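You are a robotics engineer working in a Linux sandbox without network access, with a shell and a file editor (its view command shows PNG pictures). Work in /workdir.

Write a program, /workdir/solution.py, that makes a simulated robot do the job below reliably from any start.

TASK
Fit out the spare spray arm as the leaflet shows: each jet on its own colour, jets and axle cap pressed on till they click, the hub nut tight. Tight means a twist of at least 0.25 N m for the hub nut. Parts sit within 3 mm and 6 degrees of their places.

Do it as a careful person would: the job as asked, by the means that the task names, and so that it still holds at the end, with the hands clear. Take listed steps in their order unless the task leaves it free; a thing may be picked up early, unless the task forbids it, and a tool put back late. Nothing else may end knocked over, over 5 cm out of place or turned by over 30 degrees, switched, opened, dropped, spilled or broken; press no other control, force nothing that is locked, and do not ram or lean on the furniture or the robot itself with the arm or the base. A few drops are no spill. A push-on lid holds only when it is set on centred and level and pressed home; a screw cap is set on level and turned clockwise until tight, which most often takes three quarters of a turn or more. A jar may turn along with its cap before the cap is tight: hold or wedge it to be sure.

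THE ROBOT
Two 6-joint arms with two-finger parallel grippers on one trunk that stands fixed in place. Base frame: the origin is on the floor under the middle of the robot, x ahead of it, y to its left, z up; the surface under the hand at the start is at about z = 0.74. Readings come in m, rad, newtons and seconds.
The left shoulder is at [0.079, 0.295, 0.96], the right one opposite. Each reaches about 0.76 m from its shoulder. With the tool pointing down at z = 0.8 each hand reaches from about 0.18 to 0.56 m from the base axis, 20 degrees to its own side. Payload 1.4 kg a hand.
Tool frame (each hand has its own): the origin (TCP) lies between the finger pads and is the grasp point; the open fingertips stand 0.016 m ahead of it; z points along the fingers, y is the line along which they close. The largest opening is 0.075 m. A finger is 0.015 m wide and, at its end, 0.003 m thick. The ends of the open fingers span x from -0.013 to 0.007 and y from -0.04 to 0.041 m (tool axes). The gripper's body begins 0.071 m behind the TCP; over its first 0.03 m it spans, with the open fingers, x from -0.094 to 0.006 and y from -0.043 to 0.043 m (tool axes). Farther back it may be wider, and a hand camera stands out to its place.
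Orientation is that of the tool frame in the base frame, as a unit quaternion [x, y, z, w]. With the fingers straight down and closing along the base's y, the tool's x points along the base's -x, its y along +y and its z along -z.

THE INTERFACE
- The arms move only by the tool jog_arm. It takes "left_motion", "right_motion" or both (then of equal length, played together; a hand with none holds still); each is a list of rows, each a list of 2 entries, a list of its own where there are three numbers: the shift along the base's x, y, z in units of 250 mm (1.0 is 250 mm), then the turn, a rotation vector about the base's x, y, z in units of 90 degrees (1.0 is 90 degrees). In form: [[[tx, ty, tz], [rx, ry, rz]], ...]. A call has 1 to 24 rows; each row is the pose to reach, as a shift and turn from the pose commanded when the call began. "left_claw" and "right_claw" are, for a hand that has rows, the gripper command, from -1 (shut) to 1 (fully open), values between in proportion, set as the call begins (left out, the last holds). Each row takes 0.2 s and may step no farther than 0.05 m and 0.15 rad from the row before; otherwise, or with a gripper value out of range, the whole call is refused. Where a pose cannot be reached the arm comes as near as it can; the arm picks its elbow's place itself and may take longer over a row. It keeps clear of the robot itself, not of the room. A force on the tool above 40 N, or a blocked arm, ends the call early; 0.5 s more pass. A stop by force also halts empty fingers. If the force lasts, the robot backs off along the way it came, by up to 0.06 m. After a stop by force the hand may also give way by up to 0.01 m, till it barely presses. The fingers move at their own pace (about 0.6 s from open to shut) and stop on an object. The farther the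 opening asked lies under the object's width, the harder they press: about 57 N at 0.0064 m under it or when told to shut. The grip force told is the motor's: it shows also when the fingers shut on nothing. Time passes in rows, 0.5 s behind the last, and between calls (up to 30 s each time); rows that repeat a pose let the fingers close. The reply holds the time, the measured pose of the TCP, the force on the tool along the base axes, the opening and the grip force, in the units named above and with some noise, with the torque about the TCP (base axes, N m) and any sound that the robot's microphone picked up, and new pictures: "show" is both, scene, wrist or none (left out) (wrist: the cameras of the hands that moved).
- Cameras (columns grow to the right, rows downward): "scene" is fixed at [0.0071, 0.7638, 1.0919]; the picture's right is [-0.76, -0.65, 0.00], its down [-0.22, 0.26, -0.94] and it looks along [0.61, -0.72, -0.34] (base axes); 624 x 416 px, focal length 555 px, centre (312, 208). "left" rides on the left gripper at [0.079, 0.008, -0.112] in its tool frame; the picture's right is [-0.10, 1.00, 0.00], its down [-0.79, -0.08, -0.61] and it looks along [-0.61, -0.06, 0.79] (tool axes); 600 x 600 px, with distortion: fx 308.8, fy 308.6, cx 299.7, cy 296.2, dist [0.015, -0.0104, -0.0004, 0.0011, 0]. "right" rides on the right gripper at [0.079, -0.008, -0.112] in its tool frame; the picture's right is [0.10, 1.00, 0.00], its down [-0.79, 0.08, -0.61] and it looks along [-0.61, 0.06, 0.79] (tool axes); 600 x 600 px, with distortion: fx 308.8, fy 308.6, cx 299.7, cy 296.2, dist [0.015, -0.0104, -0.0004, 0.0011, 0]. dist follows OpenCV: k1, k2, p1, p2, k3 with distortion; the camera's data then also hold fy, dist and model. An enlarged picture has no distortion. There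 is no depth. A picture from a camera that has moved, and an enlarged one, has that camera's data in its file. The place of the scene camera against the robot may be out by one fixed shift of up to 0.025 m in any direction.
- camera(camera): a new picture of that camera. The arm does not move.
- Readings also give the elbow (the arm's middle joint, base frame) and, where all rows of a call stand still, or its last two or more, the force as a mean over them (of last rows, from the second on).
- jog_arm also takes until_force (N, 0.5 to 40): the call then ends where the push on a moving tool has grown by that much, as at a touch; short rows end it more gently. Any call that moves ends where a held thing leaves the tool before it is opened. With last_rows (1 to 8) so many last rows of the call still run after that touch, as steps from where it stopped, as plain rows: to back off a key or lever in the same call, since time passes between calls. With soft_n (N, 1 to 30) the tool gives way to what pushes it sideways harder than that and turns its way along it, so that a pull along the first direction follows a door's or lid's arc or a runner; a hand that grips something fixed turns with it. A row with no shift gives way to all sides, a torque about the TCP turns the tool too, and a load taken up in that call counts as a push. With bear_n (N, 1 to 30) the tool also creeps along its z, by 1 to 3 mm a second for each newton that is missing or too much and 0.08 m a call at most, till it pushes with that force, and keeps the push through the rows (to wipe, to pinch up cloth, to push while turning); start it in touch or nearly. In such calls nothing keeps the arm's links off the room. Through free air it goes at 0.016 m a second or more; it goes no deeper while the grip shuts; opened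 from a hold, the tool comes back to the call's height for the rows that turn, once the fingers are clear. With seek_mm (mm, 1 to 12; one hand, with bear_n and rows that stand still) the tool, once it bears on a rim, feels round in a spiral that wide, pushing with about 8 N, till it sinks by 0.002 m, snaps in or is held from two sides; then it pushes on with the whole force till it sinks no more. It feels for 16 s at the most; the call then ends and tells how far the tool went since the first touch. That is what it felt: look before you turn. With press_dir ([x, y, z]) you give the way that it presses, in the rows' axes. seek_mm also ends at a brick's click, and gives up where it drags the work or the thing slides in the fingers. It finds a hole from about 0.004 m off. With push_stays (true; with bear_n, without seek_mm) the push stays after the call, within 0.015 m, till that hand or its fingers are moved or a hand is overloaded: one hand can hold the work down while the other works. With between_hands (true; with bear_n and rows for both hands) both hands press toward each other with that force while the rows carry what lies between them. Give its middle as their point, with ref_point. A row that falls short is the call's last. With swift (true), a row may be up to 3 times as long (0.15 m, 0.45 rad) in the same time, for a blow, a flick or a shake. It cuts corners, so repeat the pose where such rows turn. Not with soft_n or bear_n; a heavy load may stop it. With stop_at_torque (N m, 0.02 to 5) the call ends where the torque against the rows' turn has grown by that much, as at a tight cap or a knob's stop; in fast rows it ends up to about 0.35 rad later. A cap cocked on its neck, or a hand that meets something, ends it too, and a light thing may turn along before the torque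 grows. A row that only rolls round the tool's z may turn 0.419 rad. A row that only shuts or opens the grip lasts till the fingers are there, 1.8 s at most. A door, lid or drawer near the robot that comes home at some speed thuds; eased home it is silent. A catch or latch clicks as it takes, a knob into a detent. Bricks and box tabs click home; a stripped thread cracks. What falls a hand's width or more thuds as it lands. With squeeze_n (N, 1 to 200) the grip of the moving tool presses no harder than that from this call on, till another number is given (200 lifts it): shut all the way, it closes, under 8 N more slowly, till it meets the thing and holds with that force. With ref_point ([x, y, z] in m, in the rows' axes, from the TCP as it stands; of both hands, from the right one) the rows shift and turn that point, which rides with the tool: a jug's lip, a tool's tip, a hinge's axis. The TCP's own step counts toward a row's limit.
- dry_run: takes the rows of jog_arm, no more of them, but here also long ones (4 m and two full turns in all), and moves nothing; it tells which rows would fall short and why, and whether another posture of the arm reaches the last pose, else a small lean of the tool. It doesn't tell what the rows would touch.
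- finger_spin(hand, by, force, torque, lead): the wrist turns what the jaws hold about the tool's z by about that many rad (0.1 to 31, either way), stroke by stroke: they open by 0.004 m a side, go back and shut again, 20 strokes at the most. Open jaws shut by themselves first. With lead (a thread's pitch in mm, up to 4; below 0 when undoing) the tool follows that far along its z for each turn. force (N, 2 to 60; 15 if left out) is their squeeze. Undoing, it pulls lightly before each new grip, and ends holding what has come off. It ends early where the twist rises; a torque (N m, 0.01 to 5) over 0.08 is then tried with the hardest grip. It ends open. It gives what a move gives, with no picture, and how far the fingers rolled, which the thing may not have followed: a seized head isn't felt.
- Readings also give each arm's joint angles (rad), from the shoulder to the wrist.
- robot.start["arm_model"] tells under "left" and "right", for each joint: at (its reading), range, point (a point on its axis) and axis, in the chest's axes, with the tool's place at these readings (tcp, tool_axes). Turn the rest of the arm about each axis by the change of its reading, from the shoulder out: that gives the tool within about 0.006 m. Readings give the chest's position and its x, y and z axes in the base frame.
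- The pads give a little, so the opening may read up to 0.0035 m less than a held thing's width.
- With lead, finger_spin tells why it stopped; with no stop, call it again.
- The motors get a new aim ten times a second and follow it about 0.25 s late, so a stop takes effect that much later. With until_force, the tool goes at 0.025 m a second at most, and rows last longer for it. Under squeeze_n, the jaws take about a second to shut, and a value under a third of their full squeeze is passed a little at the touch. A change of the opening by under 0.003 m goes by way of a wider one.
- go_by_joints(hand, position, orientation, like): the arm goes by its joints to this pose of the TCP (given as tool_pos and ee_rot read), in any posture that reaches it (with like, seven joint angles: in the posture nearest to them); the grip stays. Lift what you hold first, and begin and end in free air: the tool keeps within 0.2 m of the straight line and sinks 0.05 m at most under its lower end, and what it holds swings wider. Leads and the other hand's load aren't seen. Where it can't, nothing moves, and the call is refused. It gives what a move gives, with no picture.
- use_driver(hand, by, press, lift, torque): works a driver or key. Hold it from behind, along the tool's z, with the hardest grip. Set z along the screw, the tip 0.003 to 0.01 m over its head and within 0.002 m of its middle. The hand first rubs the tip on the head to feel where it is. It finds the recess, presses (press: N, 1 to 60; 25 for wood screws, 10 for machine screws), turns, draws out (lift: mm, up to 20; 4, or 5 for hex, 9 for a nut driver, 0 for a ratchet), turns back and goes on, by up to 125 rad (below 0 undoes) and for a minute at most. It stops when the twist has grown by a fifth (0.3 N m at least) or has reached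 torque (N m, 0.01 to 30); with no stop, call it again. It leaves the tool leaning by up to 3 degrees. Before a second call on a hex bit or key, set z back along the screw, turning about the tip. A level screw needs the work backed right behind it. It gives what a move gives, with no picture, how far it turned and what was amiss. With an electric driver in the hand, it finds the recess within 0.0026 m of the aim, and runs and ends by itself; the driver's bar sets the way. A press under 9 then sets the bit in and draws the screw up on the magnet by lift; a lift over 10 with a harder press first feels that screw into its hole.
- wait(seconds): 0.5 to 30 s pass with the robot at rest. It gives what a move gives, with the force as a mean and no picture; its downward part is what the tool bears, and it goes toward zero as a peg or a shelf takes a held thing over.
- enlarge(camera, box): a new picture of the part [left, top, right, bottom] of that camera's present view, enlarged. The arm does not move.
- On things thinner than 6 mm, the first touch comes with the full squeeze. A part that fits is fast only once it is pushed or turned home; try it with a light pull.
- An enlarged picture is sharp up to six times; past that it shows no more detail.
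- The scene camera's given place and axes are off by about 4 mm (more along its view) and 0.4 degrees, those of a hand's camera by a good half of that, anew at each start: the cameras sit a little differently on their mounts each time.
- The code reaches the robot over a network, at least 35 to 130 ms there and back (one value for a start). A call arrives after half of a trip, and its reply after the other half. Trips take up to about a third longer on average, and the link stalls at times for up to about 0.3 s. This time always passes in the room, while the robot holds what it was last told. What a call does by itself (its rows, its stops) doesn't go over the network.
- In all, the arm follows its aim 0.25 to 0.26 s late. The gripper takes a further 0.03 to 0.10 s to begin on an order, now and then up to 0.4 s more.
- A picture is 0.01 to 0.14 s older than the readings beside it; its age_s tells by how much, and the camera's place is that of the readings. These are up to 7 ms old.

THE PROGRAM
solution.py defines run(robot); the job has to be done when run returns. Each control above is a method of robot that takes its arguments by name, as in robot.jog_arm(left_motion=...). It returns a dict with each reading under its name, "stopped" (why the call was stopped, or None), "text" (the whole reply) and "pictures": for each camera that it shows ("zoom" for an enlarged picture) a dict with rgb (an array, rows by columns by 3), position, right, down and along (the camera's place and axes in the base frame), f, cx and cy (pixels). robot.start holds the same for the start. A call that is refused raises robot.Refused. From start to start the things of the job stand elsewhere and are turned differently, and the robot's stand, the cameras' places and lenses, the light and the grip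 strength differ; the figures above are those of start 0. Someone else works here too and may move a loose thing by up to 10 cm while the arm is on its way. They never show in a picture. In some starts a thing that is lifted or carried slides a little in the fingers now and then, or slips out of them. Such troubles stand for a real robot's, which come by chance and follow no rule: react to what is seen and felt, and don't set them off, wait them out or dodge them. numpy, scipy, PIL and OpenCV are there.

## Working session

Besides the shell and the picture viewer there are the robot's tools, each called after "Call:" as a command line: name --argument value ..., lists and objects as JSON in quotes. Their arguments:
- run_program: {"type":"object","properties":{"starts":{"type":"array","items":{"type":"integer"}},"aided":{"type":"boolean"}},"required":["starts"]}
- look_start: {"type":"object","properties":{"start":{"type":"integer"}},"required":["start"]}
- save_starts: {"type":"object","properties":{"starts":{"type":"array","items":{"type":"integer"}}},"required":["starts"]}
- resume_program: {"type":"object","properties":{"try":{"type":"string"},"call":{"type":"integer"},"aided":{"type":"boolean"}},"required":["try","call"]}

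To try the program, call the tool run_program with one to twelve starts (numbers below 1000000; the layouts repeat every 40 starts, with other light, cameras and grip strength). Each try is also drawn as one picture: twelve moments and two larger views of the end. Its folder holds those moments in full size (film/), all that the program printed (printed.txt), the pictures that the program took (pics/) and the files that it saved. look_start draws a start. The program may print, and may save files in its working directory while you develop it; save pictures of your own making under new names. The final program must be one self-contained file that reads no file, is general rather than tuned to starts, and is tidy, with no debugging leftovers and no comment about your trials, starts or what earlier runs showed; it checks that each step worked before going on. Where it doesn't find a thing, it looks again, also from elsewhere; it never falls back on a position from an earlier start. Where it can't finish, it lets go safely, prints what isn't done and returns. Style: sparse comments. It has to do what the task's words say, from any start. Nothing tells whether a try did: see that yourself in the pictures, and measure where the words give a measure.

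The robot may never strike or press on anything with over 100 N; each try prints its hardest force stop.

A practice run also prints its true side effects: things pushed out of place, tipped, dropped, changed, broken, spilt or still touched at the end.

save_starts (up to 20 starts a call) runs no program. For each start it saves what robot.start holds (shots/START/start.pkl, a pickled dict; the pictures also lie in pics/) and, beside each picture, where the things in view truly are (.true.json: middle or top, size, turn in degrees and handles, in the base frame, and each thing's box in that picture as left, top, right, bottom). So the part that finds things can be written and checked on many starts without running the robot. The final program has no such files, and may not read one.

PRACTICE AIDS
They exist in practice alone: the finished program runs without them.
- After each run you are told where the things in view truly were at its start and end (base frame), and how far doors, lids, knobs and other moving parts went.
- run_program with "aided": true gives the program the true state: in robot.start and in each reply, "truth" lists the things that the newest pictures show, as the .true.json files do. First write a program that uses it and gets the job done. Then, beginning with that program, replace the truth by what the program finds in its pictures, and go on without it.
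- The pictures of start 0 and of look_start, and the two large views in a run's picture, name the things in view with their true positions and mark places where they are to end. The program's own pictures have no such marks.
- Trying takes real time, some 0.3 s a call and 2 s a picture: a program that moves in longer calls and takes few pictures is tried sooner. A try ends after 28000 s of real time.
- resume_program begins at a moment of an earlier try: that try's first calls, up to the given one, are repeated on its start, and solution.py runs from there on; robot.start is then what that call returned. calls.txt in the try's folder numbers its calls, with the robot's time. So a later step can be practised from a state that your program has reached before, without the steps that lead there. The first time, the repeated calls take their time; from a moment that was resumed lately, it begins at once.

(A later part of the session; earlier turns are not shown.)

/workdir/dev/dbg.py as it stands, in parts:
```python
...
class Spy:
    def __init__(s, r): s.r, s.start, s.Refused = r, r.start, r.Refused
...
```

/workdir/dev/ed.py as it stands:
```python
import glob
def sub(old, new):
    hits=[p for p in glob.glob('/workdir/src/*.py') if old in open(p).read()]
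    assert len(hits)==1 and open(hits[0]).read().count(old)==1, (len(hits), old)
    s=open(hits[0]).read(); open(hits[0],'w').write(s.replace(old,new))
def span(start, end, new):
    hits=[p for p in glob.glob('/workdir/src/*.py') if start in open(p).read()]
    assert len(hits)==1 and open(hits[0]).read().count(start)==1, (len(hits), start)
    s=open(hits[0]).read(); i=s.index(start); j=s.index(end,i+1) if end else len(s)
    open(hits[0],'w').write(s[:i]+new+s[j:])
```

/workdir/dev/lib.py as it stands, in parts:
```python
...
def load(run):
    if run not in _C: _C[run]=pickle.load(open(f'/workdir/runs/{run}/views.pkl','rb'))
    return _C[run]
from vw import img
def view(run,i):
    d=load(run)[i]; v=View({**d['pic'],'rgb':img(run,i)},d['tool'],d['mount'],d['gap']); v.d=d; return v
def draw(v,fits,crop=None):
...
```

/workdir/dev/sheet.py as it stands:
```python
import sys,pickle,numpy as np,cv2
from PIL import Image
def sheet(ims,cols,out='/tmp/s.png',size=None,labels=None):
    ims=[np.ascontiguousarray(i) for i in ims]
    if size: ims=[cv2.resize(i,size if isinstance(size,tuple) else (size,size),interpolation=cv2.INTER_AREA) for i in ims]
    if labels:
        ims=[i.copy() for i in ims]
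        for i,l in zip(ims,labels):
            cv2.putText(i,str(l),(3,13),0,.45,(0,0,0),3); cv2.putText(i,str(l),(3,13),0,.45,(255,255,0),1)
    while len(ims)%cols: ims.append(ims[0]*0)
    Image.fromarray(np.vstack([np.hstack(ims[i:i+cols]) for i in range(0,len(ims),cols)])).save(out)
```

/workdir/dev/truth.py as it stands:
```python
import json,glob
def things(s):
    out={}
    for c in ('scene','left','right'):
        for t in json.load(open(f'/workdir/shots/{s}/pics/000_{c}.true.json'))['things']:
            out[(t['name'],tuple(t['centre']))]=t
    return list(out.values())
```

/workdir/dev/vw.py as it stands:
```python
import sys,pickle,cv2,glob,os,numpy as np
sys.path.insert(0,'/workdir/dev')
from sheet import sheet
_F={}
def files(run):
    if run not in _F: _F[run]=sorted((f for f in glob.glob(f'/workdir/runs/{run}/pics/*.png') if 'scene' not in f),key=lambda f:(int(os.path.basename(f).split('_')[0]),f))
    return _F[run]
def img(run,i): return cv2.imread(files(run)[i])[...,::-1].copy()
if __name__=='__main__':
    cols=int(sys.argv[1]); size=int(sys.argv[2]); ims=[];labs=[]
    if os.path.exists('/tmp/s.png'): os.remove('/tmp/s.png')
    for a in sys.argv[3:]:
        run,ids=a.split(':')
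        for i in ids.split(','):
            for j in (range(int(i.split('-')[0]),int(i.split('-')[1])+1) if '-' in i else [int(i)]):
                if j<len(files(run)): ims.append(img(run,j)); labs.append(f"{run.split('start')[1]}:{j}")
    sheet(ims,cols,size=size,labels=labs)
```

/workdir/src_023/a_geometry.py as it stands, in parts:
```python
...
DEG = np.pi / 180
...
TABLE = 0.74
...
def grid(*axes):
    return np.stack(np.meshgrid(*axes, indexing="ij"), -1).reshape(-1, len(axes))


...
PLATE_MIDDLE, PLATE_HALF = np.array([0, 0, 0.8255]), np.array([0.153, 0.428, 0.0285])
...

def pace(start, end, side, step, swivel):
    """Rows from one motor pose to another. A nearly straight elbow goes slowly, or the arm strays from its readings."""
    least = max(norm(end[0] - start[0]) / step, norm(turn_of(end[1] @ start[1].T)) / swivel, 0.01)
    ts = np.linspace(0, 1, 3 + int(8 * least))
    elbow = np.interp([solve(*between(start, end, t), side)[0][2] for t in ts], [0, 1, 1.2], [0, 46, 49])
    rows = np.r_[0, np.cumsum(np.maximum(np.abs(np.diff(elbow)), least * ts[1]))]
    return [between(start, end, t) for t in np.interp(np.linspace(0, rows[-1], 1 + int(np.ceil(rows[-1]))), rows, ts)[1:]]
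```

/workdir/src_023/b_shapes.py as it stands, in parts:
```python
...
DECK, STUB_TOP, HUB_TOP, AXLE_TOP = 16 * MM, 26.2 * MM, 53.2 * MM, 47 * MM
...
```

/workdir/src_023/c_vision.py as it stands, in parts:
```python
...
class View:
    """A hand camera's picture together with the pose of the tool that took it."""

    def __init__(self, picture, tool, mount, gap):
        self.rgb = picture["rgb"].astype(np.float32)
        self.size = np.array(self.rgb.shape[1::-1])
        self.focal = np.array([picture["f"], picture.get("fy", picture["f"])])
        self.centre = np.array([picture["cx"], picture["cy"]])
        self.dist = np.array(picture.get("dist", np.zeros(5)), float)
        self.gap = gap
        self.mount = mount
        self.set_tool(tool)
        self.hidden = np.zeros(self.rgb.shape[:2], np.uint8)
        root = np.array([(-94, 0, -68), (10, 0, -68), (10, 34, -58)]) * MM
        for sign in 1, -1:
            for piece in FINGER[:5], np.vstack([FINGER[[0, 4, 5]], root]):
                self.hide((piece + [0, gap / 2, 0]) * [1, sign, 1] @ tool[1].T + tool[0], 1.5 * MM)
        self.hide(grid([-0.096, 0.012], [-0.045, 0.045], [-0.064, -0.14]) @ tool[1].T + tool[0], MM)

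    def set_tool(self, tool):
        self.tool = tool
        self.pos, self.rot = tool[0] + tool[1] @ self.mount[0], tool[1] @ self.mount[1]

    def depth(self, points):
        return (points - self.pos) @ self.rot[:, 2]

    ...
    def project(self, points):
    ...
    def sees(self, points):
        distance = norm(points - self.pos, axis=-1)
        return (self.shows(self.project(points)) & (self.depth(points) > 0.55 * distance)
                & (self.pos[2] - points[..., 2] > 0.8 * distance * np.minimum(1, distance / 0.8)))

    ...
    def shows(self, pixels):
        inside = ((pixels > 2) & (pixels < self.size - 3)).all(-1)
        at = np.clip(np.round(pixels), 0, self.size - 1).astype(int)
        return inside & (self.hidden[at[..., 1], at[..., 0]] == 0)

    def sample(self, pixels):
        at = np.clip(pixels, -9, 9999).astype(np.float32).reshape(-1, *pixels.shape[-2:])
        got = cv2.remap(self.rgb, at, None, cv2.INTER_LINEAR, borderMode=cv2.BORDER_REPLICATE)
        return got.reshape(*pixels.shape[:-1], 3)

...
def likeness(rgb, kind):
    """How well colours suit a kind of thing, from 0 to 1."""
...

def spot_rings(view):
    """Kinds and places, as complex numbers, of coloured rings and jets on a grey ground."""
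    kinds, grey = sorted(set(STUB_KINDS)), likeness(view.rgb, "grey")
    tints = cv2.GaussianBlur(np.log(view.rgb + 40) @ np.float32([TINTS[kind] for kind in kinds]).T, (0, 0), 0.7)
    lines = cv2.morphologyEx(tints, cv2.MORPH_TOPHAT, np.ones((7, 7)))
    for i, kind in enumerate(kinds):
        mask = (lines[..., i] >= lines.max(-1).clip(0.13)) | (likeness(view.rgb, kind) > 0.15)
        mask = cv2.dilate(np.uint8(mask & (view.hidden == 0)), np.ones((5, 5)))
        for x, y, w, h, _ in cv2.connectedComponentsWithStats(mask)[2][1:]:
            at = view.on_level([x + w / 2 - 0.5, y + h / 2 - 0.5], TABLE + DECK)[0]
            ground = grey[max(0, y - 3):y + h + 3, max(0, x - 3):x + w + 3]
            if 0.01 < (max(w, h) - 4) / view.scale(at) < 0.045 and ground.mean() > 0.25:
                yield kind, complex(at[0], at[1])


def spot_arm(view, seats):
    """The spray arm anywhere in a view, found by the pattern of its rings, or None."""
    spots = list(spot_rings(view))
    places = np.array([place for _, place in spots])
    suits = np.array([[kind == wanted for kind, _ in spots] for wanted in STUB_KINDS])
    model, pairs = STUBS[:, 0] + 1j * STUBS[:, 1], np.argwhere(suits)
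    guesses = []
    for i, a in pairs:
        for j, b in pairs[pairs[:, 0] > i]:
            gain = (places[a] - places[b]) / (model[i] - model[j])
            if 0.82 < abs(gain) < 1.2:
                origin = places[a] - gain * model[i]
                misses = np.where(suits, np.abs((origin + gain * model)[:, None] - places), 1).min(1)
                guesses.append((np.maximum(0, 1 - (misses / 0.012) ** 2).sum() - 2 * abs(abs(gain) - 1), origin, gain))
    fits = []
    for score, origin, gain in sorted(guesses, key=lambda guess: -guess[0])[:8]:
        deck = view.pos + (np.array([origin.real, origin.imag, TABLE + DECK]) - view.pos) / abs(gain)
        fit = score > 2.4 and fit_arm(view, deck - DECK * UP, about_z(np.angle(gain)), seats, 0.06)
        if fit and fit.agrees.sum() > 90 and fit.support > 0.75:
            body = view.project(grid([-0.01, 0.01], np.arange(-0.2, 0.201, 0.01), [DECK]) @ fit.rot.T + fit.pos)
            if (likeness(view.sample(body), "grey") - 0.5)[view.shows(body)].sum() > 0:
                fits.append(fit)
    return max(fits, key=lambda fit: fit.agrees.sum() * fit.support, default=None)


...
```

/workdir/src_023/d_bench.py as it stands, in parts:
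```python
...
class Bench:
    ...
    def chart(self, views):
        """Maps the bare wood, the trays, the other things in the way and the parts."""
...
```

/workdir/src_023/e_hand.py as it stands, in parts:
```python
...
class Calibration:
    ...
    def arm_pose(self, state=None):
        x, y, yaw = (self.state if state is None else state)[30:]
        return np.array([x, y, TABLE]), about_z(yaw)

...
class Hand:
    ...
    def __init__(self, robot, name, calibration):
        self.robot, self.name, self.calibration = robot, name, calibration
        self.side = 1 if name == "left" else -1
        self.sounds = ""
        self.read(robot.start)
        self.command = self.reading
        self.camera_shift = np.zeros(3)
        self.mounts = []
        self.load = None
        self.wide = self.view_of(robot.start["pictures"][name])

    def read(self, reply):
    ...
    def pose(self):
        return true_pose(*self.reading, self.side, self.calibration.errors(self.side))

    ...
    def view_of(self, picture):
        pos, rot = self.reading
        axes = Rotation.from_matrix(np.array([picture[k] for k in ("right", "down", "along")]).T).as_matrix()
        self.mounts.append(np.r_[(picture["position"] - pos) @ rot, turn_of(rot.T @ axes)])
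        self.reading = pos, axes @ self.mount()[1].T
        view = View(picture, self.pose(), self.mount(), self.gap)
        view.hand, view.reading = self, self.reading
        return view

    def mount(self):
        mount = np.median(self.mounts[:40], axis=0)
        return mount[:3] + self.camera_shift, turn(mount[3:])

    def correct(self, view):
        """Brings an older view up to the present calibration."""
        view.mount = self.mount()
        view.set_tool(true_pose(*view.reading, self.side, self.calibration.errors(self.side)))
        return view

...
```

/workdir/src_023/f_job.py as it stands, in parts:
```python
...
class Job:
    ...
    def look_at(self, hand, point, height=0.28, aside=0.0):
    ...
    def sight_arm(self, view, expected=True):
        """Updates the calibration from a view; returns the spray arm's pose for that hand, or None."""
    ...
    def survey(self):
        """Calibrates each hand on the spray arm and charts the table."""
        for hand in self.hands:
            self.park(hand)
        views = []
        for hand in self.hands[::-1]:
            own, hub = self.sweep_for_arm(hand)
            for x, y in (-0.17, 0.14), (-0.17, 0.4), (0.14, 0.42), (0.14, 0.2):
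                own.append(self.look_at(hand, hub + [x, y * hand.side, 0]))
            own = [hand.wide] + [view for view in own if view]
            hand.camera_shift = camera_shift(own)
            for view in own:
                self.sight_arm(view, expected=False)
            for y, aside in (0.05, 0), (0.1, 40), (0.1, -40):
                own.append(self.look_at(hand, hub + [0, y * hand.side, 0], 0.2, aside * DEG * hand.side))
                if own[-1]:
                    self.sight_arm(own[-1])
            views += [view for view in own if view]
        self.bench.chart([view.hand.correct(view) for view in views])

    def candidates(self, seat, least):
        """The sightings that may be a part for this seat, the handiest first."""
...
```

View /tmp/s.png

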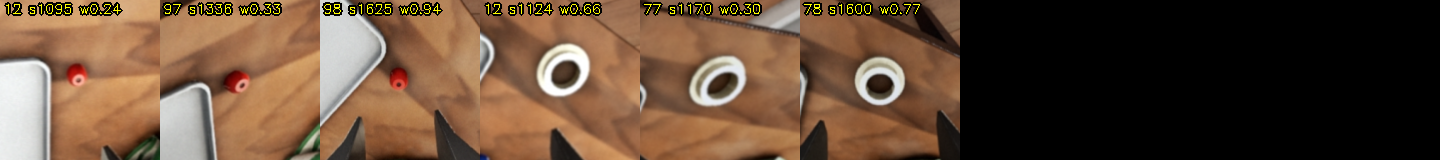

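```bash
cd /workdir/dev; export OMP_NUM_THREADS=1 OPENBLAS_NUM_THREADS=1; python3 rec.py 023 | cut -c1-150; python3 - <<'EOF'
from ed import *
sub('''    def __init__(self, picture, tool, mount, gap):
        self.rgb = picture["rgb"].astype(np.float32)
        self.size = np.array(self.rgb.shape[1::-1])
''','''    def __init__(self, picture, tool, mount, gap, gains):
        self.raw = picture["rgb"]
        self.balance(gains)
        self.size = np.array(self.rgb.shape[1::-1])
''')
sub('''    def set_tool(self, tool):''','''    def balance(self, gains):
        self.rgb = np.minimum(self.raw * np.float32(gains), 255)

    def set_tool(self, tool):''')
sub('''        return (self.shows(self.project(points)) & (self.depth(points) > 0.55 * distance)
''','''        return (self.shows(self.project(points)) & (self.depth(points) > 0.55 * distance) & ~behind_plate(points, self.pos)
''')
sub('''def pace(start, end, side, step, swivel):''','''def behind_plate(points, eye):
    """Which points the plate that carries the arms hides from eye."""
    top = PLATE_MIDDLE[2] + PLATE_HALF[2]
    crossing = eye + (points - eye) * np.clip((eye[2] - top) / (eye[2] - TABLE), 0, 1)
    return (np.abs(crossing[..., :2]) < PLATE_HALF[:2] + 0.012).all(-1)


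def pace(start, end, side, step, swivel):''')
sub('''        view = View(picture, self.pose(), self.mount(), self.gap)''','''        view = View(picture, self.pose(), self.mount(), self.gap, self.gains)''')
sub('''        self.camera_shift = np.zeros(3)
''','''        self.camera_shift, self.gains = np.zeros(3), np.ones(3)
''')
sub('''        view.mount = self.mount()
''','''        view.mount = self.mount()
        view.balance(self.gains)
''')
sub('''            body = view.project(grid([-0.01, 0.01], np.arange(-0.2, 0.201, 0.01), [DECK]) @ fit.rot.T + fit.pos)
            if (likeness(view.sample(body), "grey") - 0.5)[view.shows(body)].sum() > 0:
''','''            if (likeness(body_colours(view, fit.pos, fit.rot), "grey") - 0.5).sum() > 0:
''')
sub('''def spot_rings(view):''','''def body_colours(view, pos, rot):
    pixels = view.project(grid([-0.01, 0.01], np.arange(-0.2, 0.201, 0.01), [DECK]) @ rot.T + pos)
    return view.sample(pixels)[view.shows(pixels)]


def white_balance(views, arm):
    """Gains that give the spray arm's body its slightly bluish grey."""
    colours = np.vstack([body_colours(view, *arm) for view in views]) + 8
    gains = [0.97, 1, 1.05] / np.median(colours / colours[:, 1:2], axis=0)
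    return np.minimum(gains / gains.min(), 1.4)


def spot_rings(view):''')
span('''            for y, aside in (0.05, 0), (0.1, 40), (0.1, -40):''','''        self.bench.chart(''','''            for y, aside in (0.05, 0), (0.1, 40), (0.1, -40):
                view = self.look_at(hand, hub + [0, y * hand.side, 0], 0.2, aside * DEG * hand.side)
                if view:
                    self.sight_arm(view)
                    own.append(view)
            hand.gains = white_balance(map(hand.correct, own), self.calibration.arm_pose())
            views += own
''')
s=open('lib.py').read()
s=s.replace('''def view(run,i):
    d=load(run)[i]; v=View({**d['pic'],'rgb':img(run,i)},d['tool'],d['mount'],d['gap']); v.d=d; return v''','''_G={}
def gains(run,h):
    if (run,h) not in _G:
        V=load(run); ids=[i for i in range(min(len(V)-1,18)) if V[i]['hand']==h][-3:]; _G[run,h]=white_balance([view(run,i,1) for i in ids],V[ids[-1]+1]['arm'])
    return _G[run,h]
def view(run,i,raw=0):
    d=load(run)[i]; v=View({**d['pic'],'rgb':img(run,i)},d['tool'],d['mount'],d['gap'],np.ones(3) if raw else gains(run,d['hand'])); v.d=d; return v''')
open('lib.py','w').write(s)
EOF
python3 -c "
from lib import *
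for r in sorted(glob.glob('/workdir/runs/023_*')): r=r.split('/')[-1]; print(r,gains(r,'left'),gains(r,'right'))"; python3 rec.py 023 | cut -c1-150
```

```text
red jet 44 miss 4 <.45 5 med 0.92 false [0.35 0.3  0.26 0.23 0.22 0.21]
blue jet 67 miss 2 <.45 7 med 0.94 false []
yellow jet 35 miss 1 <.45 2 med 0.90 false []
seal 30 miss 2 <.45 3 med 0.97 false [0.61 0.6  0.59 0.57 0.48 0.48 0.45 0.44 0.41]
bush 28 miss 2 <.45 6 med 0.84 false [0.32 0.25 0.24 0.24 0.23 0.22 0.22 0.21 0.21]
nut 29 miss 2 <.45 2 med 0.92 false [0.77 0.76 0.76 0.71 0.69 0.68 0.67 0.67 0.66]
washer 25 miss 2 <.45 3 med 0.86 false []
disc 7 miss 0 <.45 0 med 0.94 false [0.35 0.24 0.21]
cap 19 miss 1 <.45 3 med 0.91 false [0.65 0.57 0.56 0.55 0.5  0.5  0.47 0.47 0.47]
023_start10 [1.02 1.02 1.  ] [1.04 1.02 1.  ]
023_start11 [1.   1.15 1.25] [1.01 1.   1.01]
023_start19 [1.02 1.03 1.  ] [1.08 1.06 1.  ]
023_start22 [1.02 1.   1.01] [1.   1.01 1.03]
023_start24 [1.01 1.   1.01] [1.   1.   1.02]
023_start25 [1.   1.01 1.02] [1.01 1.01 1.  ]
023_start3 [1.   1.   1.01] [1.   1.01 1.02]
023_start33 [1.02 1.03 1.  ] [1.04 1.04 1.  ]
023_start36 [1.   1.03 1.  ] [1.16 1.09 1.  ]
023_start37 [1.01 1.   1.01] [1.13 1.04 1.  ]
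023_start38 [1.03 1.01 1.  ] [1.   1.02 1.05]
023_start9 [1.05 1.02 1.  ] [1.02 1.   1.01]
red jet 44 miss 3 <.45 5 med 0.92 false [0.34 0.33 0.29 0.26 0.25 0.21]
blue jet 65 miss 1 <.45 5 med 0.94 false []
yellow jet 35 miss 0 <.45 1 med 0.90 false []
seal 30 miss 1 <.45 1 med 0.97 false [0.61 0.6  0.6  0.57 0.52 0.48 0.48 0.48 0.41]
bush 28 miss 3 <.45 4 med 0.85 false [0.32 0.3  0.29 0.28 0.25 0.23 0.23 0.22 0.21]
nut 28 miss 1 <.45 1 med 0.92 false [0.77 0.76 0.76 0.71 0.71 0.7  0.69 0.68 0.67]
washer 25 miss 2 <.45 3 med 0.86 false []
disc 6 miss 0 <.45 0 med 0.94 false [0.37 0.35 0.22]
cap 19 miss 1 <.45 2 med 0.91 false [0.65 0.59 0.57 0.55 0.51 0.5  0.49 0.47 0.46]
```

View /tmp/s.png

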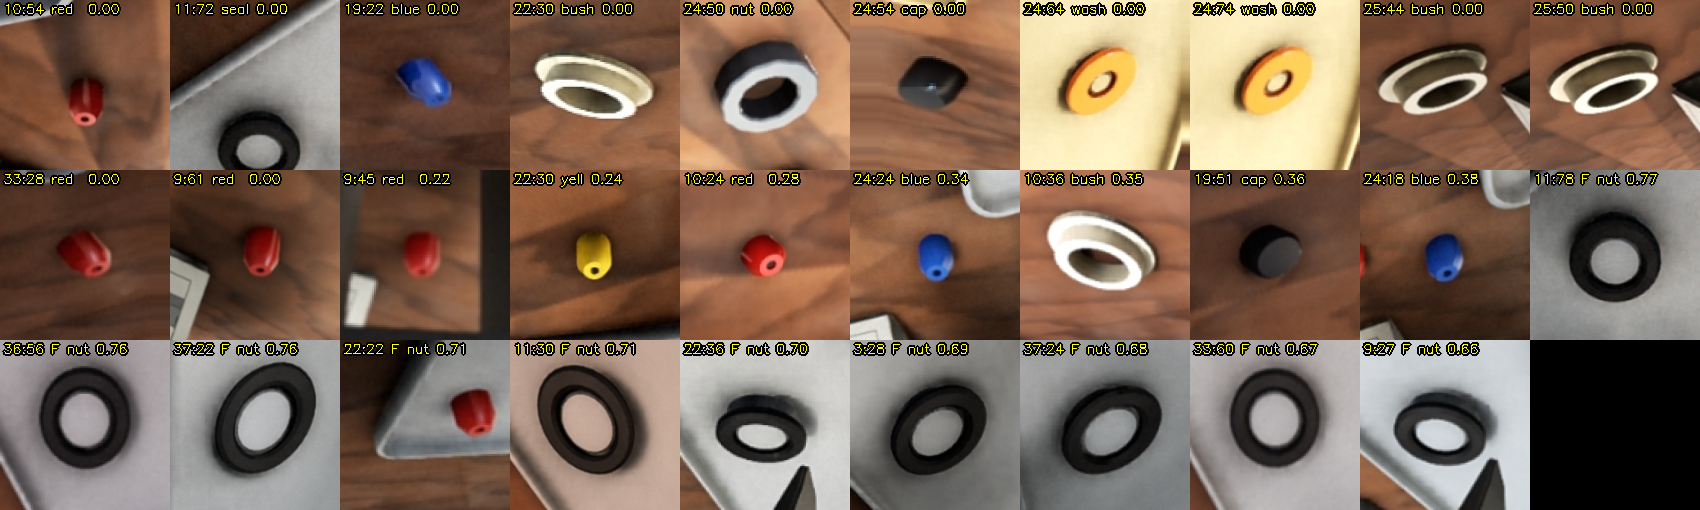

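```bash
cd /workdir; wc -l src/*.py
```

```text
  175 src/a_geometry.py
  120 src/b_shapes.py
  435 src/c_vision.py
  313 src/d_bench.py
  323 src/e_hand.py
  582 src/f_job.py
 1948 total
```

```bash
cd /workdir; cat src/a_geometry.py src/b_shapes.py
```

```text
"""Fits out the spare spray arm in the leaflet's order, guided by the hand cameras."""
from collections import namedtuple
from contextlib import suppress
from copy import copy

import cv2
import numpy as np
from scipy.ndimage import gaussian_filter1d
from scipy.spatial.transform import Rotation

MM = 1e-3
DEG = np.pi / 180
AHEAD, _, UP = np.eye(3)
TABLE = 0.74
norm = np.linalg.norm


def turn(vector):
    return cv2.Rodrigues(np.asarray(vector, float))[0]


def turn_of(matrix):
    return Rotation.from_matrix(matrix).as_rotvec()


def about_z(angle):
    return turn([0, 0, angle])


def unit(v):
    return v / np.maximum(norm(v, axis=-1, keepdims=True), 1e-12)


def wrap(angle):
    return (angle + np.pi) % (2 * np.pi) - np.pi


def angle_between(a, b):
    return np.arctan2(norm(np.cross(a, b)), a @ b)


def swing(a, b):
    """The shortest rotation that takes direction a to direction b."""
    return turn(unit(np.cross(a, b) + [1e-9, 0, 0]) * angle_between(a, b))


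def between(start, end, t):
    return start[0] + t * (end[0] - start[0]), turn(t * turn_of(end[1] @ start[1].T)) @ start[1]


def grid(*axes):
    return np.stack(np.meshgrid(*axes, indexing="ij"), -1).reshape(-1, len(axes))


# ---------------------------------------------------------------- kinematics

UPPER_ARM, FOREARM, WRIST, ELBOW_BEND = 0.264, 0.2522, 0.074, 0.2402
TOOL = np.array([0.044, 0.0, 0.1663])
JOINT_RANGE = np.array([[-2.583, 3.019], [-1.536, 2.059], [0.035, 3.054],
                        [-1.536, 1.536], [0.035, 3.107], [-2.059, 2.059]])


def shoulder(side):
    return np.array([0.06, 0.3 * side, 0.96])


def tool_rotation(yaw, lean=0.0):
    """Fingers down, then swung forward by lean about the level line along which they close."""
    return about_z(yaw) @ turn([0, np.pi - lean, 0])


def yaw_and_lean(rot):
    yaw = np.arctan2(-rot[0, 1], rot[1, 1])
    return yaw, np.arctan2(rot[:, 2] @ about_z(yaw)[:, 0], -rot[2, 2])


def bearing(pos, side):
    d = pos - shoulder(side)
    return np.arctan2(d[1], d[0])


def forward(q, side):
    pitches = np.array([q[1], q[1] + q[2] - ELBOW_BEND, q[1] + q[2] + q[3]])
    links = np.array([UPPER_ARM, FOREARM, WRIST])
    base = about_z(-side * q[0])
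    rot = (base @ turn([0, pitches[2], 0]) @ turn([side * (np.pi / 2 - q[4]), 0, 0])
           @ about_z(-side * q[5]))
    wrist = base @ [0.02 + links @ np.sin(pitches), 0, links @ np.cos(pitches)]
    return shoulder(side) + wrist + rot @ TOOL, rot


def solve(pos, rot, side):
    """Joint angles for a tool pose, and by how much the arm stays short of its full stretch."""
    w = pos - rot @ TOOL - shoulder(side)
    heading = np.arctan2(w[1], w[0])
    m = about_z(-heading) @ rot
    pitch = np.arctan2(m[0, 2], m[2, 2]) % (2 * np.pi)
    out = np.hypot(w[0], w[1]) - 0.02 - WRIST * np.sin(pitch)
    up = w[2] - WRIST * np.cos(pitch)
    c = np.clip((out**2 + up**2 - UPPER_ARM**2 - FOREARM**2) / (2 * UPPER_ARM * FOREARM), -1, 1)
    elbow = np.arccos(c)
    lift = np.arctan2(out, up) - np.arctan2(FOREARM * np.sin(elbow), UPPER_ARM + FOREARM * c)
    q = np.array([-side * heading, lift, elbow + ELBOW_BEND, pitch - lift - elbow - ELBOW_BEND,
                  np.pi / 2 + side * np.arcsin(m[1, 2]), -side * np.arctan2(m[1, 0], m[1, 1])])
    return q, UPPER_ARM + FOREARM - np.hypot(out, up)


def gravity_load(q):
    """Rough gravity torques on the three pitch joints."""
    upper = UPPER_ARM * np.sin(q[1])
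    fore = FOREARM * np.sin(q[1] + q[2] - ELBOW_BEND)
    hand = 0.12 * np.sin(q[1] + q[2] + q[3])
    return 9.8 * np.array([2.65 * upper + 1.6 * fore + hand, 1.6 * fore + hand, hand])


# An arm's errors: six joint offsets, its mount's turn and shift, and the sag of three joints.
ERROR_MEAN = np.array([0] * 12 + [0.8, 2.5, 5]) * 1e-3
ERROR_SPREAD = np.array([15, 12, 15, 40, 40, 50, 8, 12, 3, 12, 8, 5, 0.6, 3, 5]) * 1e-3
BACKLASH = np.array([1.2, 1.2, 1.5, 2.5, 2.5, 2.5]) * 1e-3


def joint_errors(q, errors):
    return errors[:6] + np.r_[0, errors[12:] * gravity_load(q), 0, 0]


def true_pose(pos, rot, side, errors):
    q = solve(pos, rot, side)[0]
    p, r = forward(q + joint_errors(q, errors), side)
    p += pos - forward(q, side)[0]
    mount = turn(errors[6:9])
    return shoulder(side) + errors[9:12] + mount @ (p - shoulder(side)), mount @ r


def motor_pose(pos, rot, side, errors):
    p, r = pos, rot
    for _ in range(4):
        got, got_rot = true_pose(p, r, side, errors)
        p, r = p + pos - got, rot @ got_rot.T @ r
    return p, r


# Balls (x, y, z, radius) round the open hand that the robot keeps off its own body.
GUARD = np.array([(x, sign * y, z, radius) for sign in (1, 0, -1) for x, y, z, radius in (
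    (-8, 40, 16, 13), (6, 40, 16, 13), (-32, 45, -14, 13), (-90, 60, -60, 17), (-45, 60, -60, 17),
    (3, 60, -60, 17), (86, 6, -124, 27), (-44, 0, -130, 50), (-44, 0, -170, 50))]) * MM
PLATE_MIDDLE, PLATE_HALF = np.array([0, 0, 0.8255]), np.array([0.153, 0.428, 0.0285])
SHOULDER_RADIUS = 0.048


def leeway(pos, rot, side):
    """How far a motor pose keeps from full stretch, from the joint stops and from the robot's body."""
    q, slack = solve(pos, rot, side)
    balls = GUARD[:, :3] @ rot.T + pos
    to_plate = norm(np.maximum(np.abs(balls - PLATE_MIDDLE) - PLATE_HALF, 0), axis=1)
    to_shoulder = norm((balls - shoulder(side))[:, :2], axis=1) - SHOULDER_RADIUS
    return np.array([slack, np.minimum(q - JOINT_RANGE[:, 0], JOINT_RANGE[:, 1] - q).min() - 0.03,
                     (np.minimum(to_plate, to_shoulder) - GUARD[:, 3]).min()])


def behind_plate(points, eye):
    """Which points the plate that carries the arms hides from eye."""
    top = PLATE_MIDDLE[2] + PLATE_HALF[2]
    crossing = eye + (points - eye) * np.clip((eye[2] - top) / (eye[2] - TABLE), 0, 1)
    return (np.abs(crossing[..., :2]) < PLATE_HALF[:2] + 0.012).all(-1)


def pace(start, end, side, step, swivel):
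    """Rows from one motor pose to another. A nearly straight elbow goes slowly, or the arm strays from its readings."""
    least = max(norm(end[0] - start[0]) / step, norm(turn_of(end[1] @ start[1].T)) / swivel, 0.01)
    ts = np.linspace(0, 1, 3 + int(8 * least))
    elbow = np.interp([solve(*between(start, end, t), side)[0][2] for t in ts], [0, 1, 1.2], [0, 46, 49])
    rows = np.r_[0, np.cumsum(np.maximum(np.abs(np.diff(elbow)), least * ts[1]))]
    return [between(start, end, t) for t in np.interp(np.linspace(0, rows[-1], 1 + int(np.ceil(rows[-1]))), rows, ts)[1:]]


# ---------------------------------------------------------------- shapes

def circle(radius, z, angles):
    """Points and tangents of a level circle; angles may be a count."""
    if np.isscalar(angles):
        angles = np.linspace(0, 2 * np.pi, angles, endpoint=False)
    c, s = np.cos(angles), np.sin(angles)
    return np.stack([radius * c, radius * s, z + 0 * c], 1), np.stack([-s, c, 0 * c], 1)


def behind_post(points, eye, radius, top):
    """Which points an upright post at the origin hides from eye."""
    rays = eye - points
    nearest = -(points * rays)[:, :2].sum(1) / (rays[:, :2] ** 2).sum(1).clip(1e-9)
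    steps = np.minimum(nearest, (top - points[:, 2]) / rays[:, 2].clip(1e-6))
    return (steps > 0) & (norm((points + rays * steps[:, None])[:, :2], axis=1) < radius)


class Shape:
    """A round part. Its outline of (radius, height) in mm runs up the outside and down the bore.

    It is gripped across width, with the fingertips bite above its foot. Fallen, it may lie at one of the tilts.
    """

    def __init__(self, outline, width, bite, tilts, rough=0.0, reversible=False):
        self.outline = np.array(outline) * MM
        self.faces = np.roll(self.outline, -1, 0) - self.outline
        self.radius, self.height = self.outline.max(0)
        self.bore = self.outline[:, 0].min()
        self.lip = np.flatnonzero(self.outline[:, 1] == self.height)[-1]
        self.width, self.bite, self.rough = width * MM, bite * MM, rough * MM
        self.tilts, self.reversible = tilts, reversible
        self.flank = self.outline[self.outline[:, 0] > self.width / 2 - 0.5 * MM, 1].max() - self.bite
        corners = np.round(self.outline * 1e4).astype(np.int32)
        self.section = cv2.erode(cv2.fillPoly(np.zeros((200, 300), np.uint8), [corners], 1, offset=(0, 10)),
                                 np.ones((5, 5)))

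    def covers(self, points, eye):
        """Which points the part hides from eye, all in its own frame."""
        rays = unit(eye - points)
        nearest = ((self.height / 2 * UP - points) * rays).sum(1, keepdims=True)
        steps = nearest + np.linspace(-1, 1, 70) * np.hypot(self.radius, self.height / 2)
        along = points[:, None] + rays[:, None] * steps.clip(0.5 * MM)[..., None]
        rows, columns = along[..., 2] * 1e4 + 10.5, np.hypot(along[..., 0], along[..., 1]) * 1e4 + 0.5
        return self.section[rows.clip(0, 199).astype(int), columns.clip(0, 299).astype(int)].any(1)

    def facing(self, i, eye, angles):
        toward = eye[0] * np.cos(angles) + eye[1] * np.sin(angles)
        return self.faces[i, 1] * (toward - self.outline[i, 0]) > self.faces[i, 0] * (eye[2] - self.outline[i, 1])

    def edges(self, eye, bore=True):
        """Points and tangents of the silhouettes and creases that show from eye; without bore, a post fills it."""
        far, heading = np.hypot(eye[0], eye[1]), np.arctan2(eye[1], eye[0])
        edges = []
        for i in range(len(self.outline) if bore else self.lip):
            (r, z), (dr, dz) = self.outline[i], self.faces[i]
            count = max(12, int(64 * r / self.radius)) if r else 0
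            angles = heading + np.linspace(0, 2 * np.pi, count, endpoint=False)
            below, above = self.facing(i - 1, eye, angles), self.facing(i, eye, angles)
            sharp = unit(self.faces[i]) @ unit(self.faces[i - 1]) < 0.6
            edges.append(circle(r, z, angles[(below ^ above) | (below & sharp)]))
            graze = (r + dr * (eye[2] - z) / dz) / far if dz > 2 * MM else 1
            if abs(graze) < 1:
                steps = max(1, int(10 * dz / self.radius))
                t = (np.arange(steps)[:, None] + 0.5) / steps
                for a in heading + np.arccos(graze), heading - np.arccos(graze):
                    along = about_z(a) @ [dr, 0, dz]
                    edges.append((about_z(a) @ [r, 0, z] + t * along, unit(along) + 0 * t))
        points, tangents = (np.vstack(e) for e in zip(*edges))
        seen = ~self.covers(points, eye)
        if not bore and self.bore > 5 * MM:
            seen &= ~behind_post(points, eye, self.bore, 0.03)
        return points[seen], tangents[seen]

    def skin(self, eye):
        """Points on the outer faces that show from eye."""
        points = []
        for i, (r, z) in enumerate(self.outline + self.faces / 2):
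            if i < self.lip or self.faces[i, 0] > 0 == z:
                angles = np.linspace(0, 2 * np.pi, 2 + int(80 * r * norm(self.faces[i]) / self.radius**2))
                points.append(circle(r, z, angles[self.facing(i, eye, angles)])[0])
        return np.vstack(points)

    def hull(self, pos, axis):
        points = np.vstack([circle(r, z, 16)[0] for r, z in self.outline[:self.lip]])
        return points @ swing(UP, axis).T + pos


def ring(radius, bore, height, bevel):
    low, high = bevel, height - bevel
    return [(radius - bevel, 0), (radius, low), (radius, high), (radius - bevel, height),
            (bore + bevel, height), (bore, high), (bore, low), (bore + bevel, 0)]


JET = Shape([(8, 0), (8, 10.9), (7, 12.6), (5, 16), (2.1, 16), (2.1, 9), (4.3, 9), (4.3, 0)], 16, 3, [90, 118])
SHAPES = {
    "red jet": JET, "blue jet": JET, "yellow jet": JET,
    "seal": Shape(ring(19.8, 12.45, 5.9, 1.45), 40, -0.5, [22], reversible=True),
    "bush": Shape([(22, 0), (22, 3), (17.5, 3), (17.5, 12), (12.5, 12), (12.5, 0)], 35, 5.5, [22, 115, 158]),
    "nut": Shape(ring(20.65, 12.1, 17.8, 1.5), 42, 4.5, [22, 90], rough=0.5, reversible=True),
    "washer": Shape(ring(12.95, 5.4, 4.5, 0.45), 26, -0.5, [28], reversible=True),
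    "disc": Shape([(27.9, 0), (27.9, 9), (20, 11.3), (10, 13.2), (5.45, 13.4), (5.45, 0)], 56, 2, [18, 165]),
    "cap": Shape([(11, 0), (11, 12), (9, 15), (0, 15), (0, 10), (3.9, 10), (3.9, 0)], 22, 3.5, [90]),
}

# The spray arm in its own frame: origin under the hub, y along it toward the end with four stubs.
STUBS = np.array([(0, 195), (3, 155), (-4, 115), (6, 72), (-6, -60), (5, -97), (0, -197.5)]) * MM
STUB_KINDS = [c + " jet" for c in ("red", "blue", "yellow", "blue", "yellow", "blue", "red")]
HUB, AXLE = np.zeros(2), np.array([0, -150]) * MM
DECK, STUB_TOP, HUB_TOP, AXLE_TOP = 16 * MM, 26.2 * MM, 53.2 * MM, 47 * MM
RING_RADIUS, DOT_RADIUS, MOUTH_RADIUS = 10 * MM, 1.8 * MM, 7.8 * MM
POSTS = (HUB, 12 * MM, HUB_TOP), (AXLE, 5 * MM, AXLE_TOP)

FINGER = np.array([(-39.1, 0.9, -24.1), (-7.7, 0, 15.9), (5.2, 0, 15.9), (6.4, 2.3, 15.9),
                   (6.6, 7, -11.8), (7, 20.3, -44.6)]) * MM

TINTS = {"red jet": (1, -0.5, -0.5), "blue jet": (-0.7, -0.3, 1), "yellow jet": (0.5, 0.5, -1),
         "dark": (-0.33, -0.33, -0.33), "tray": (-1.2, 1.8, 0)}
```

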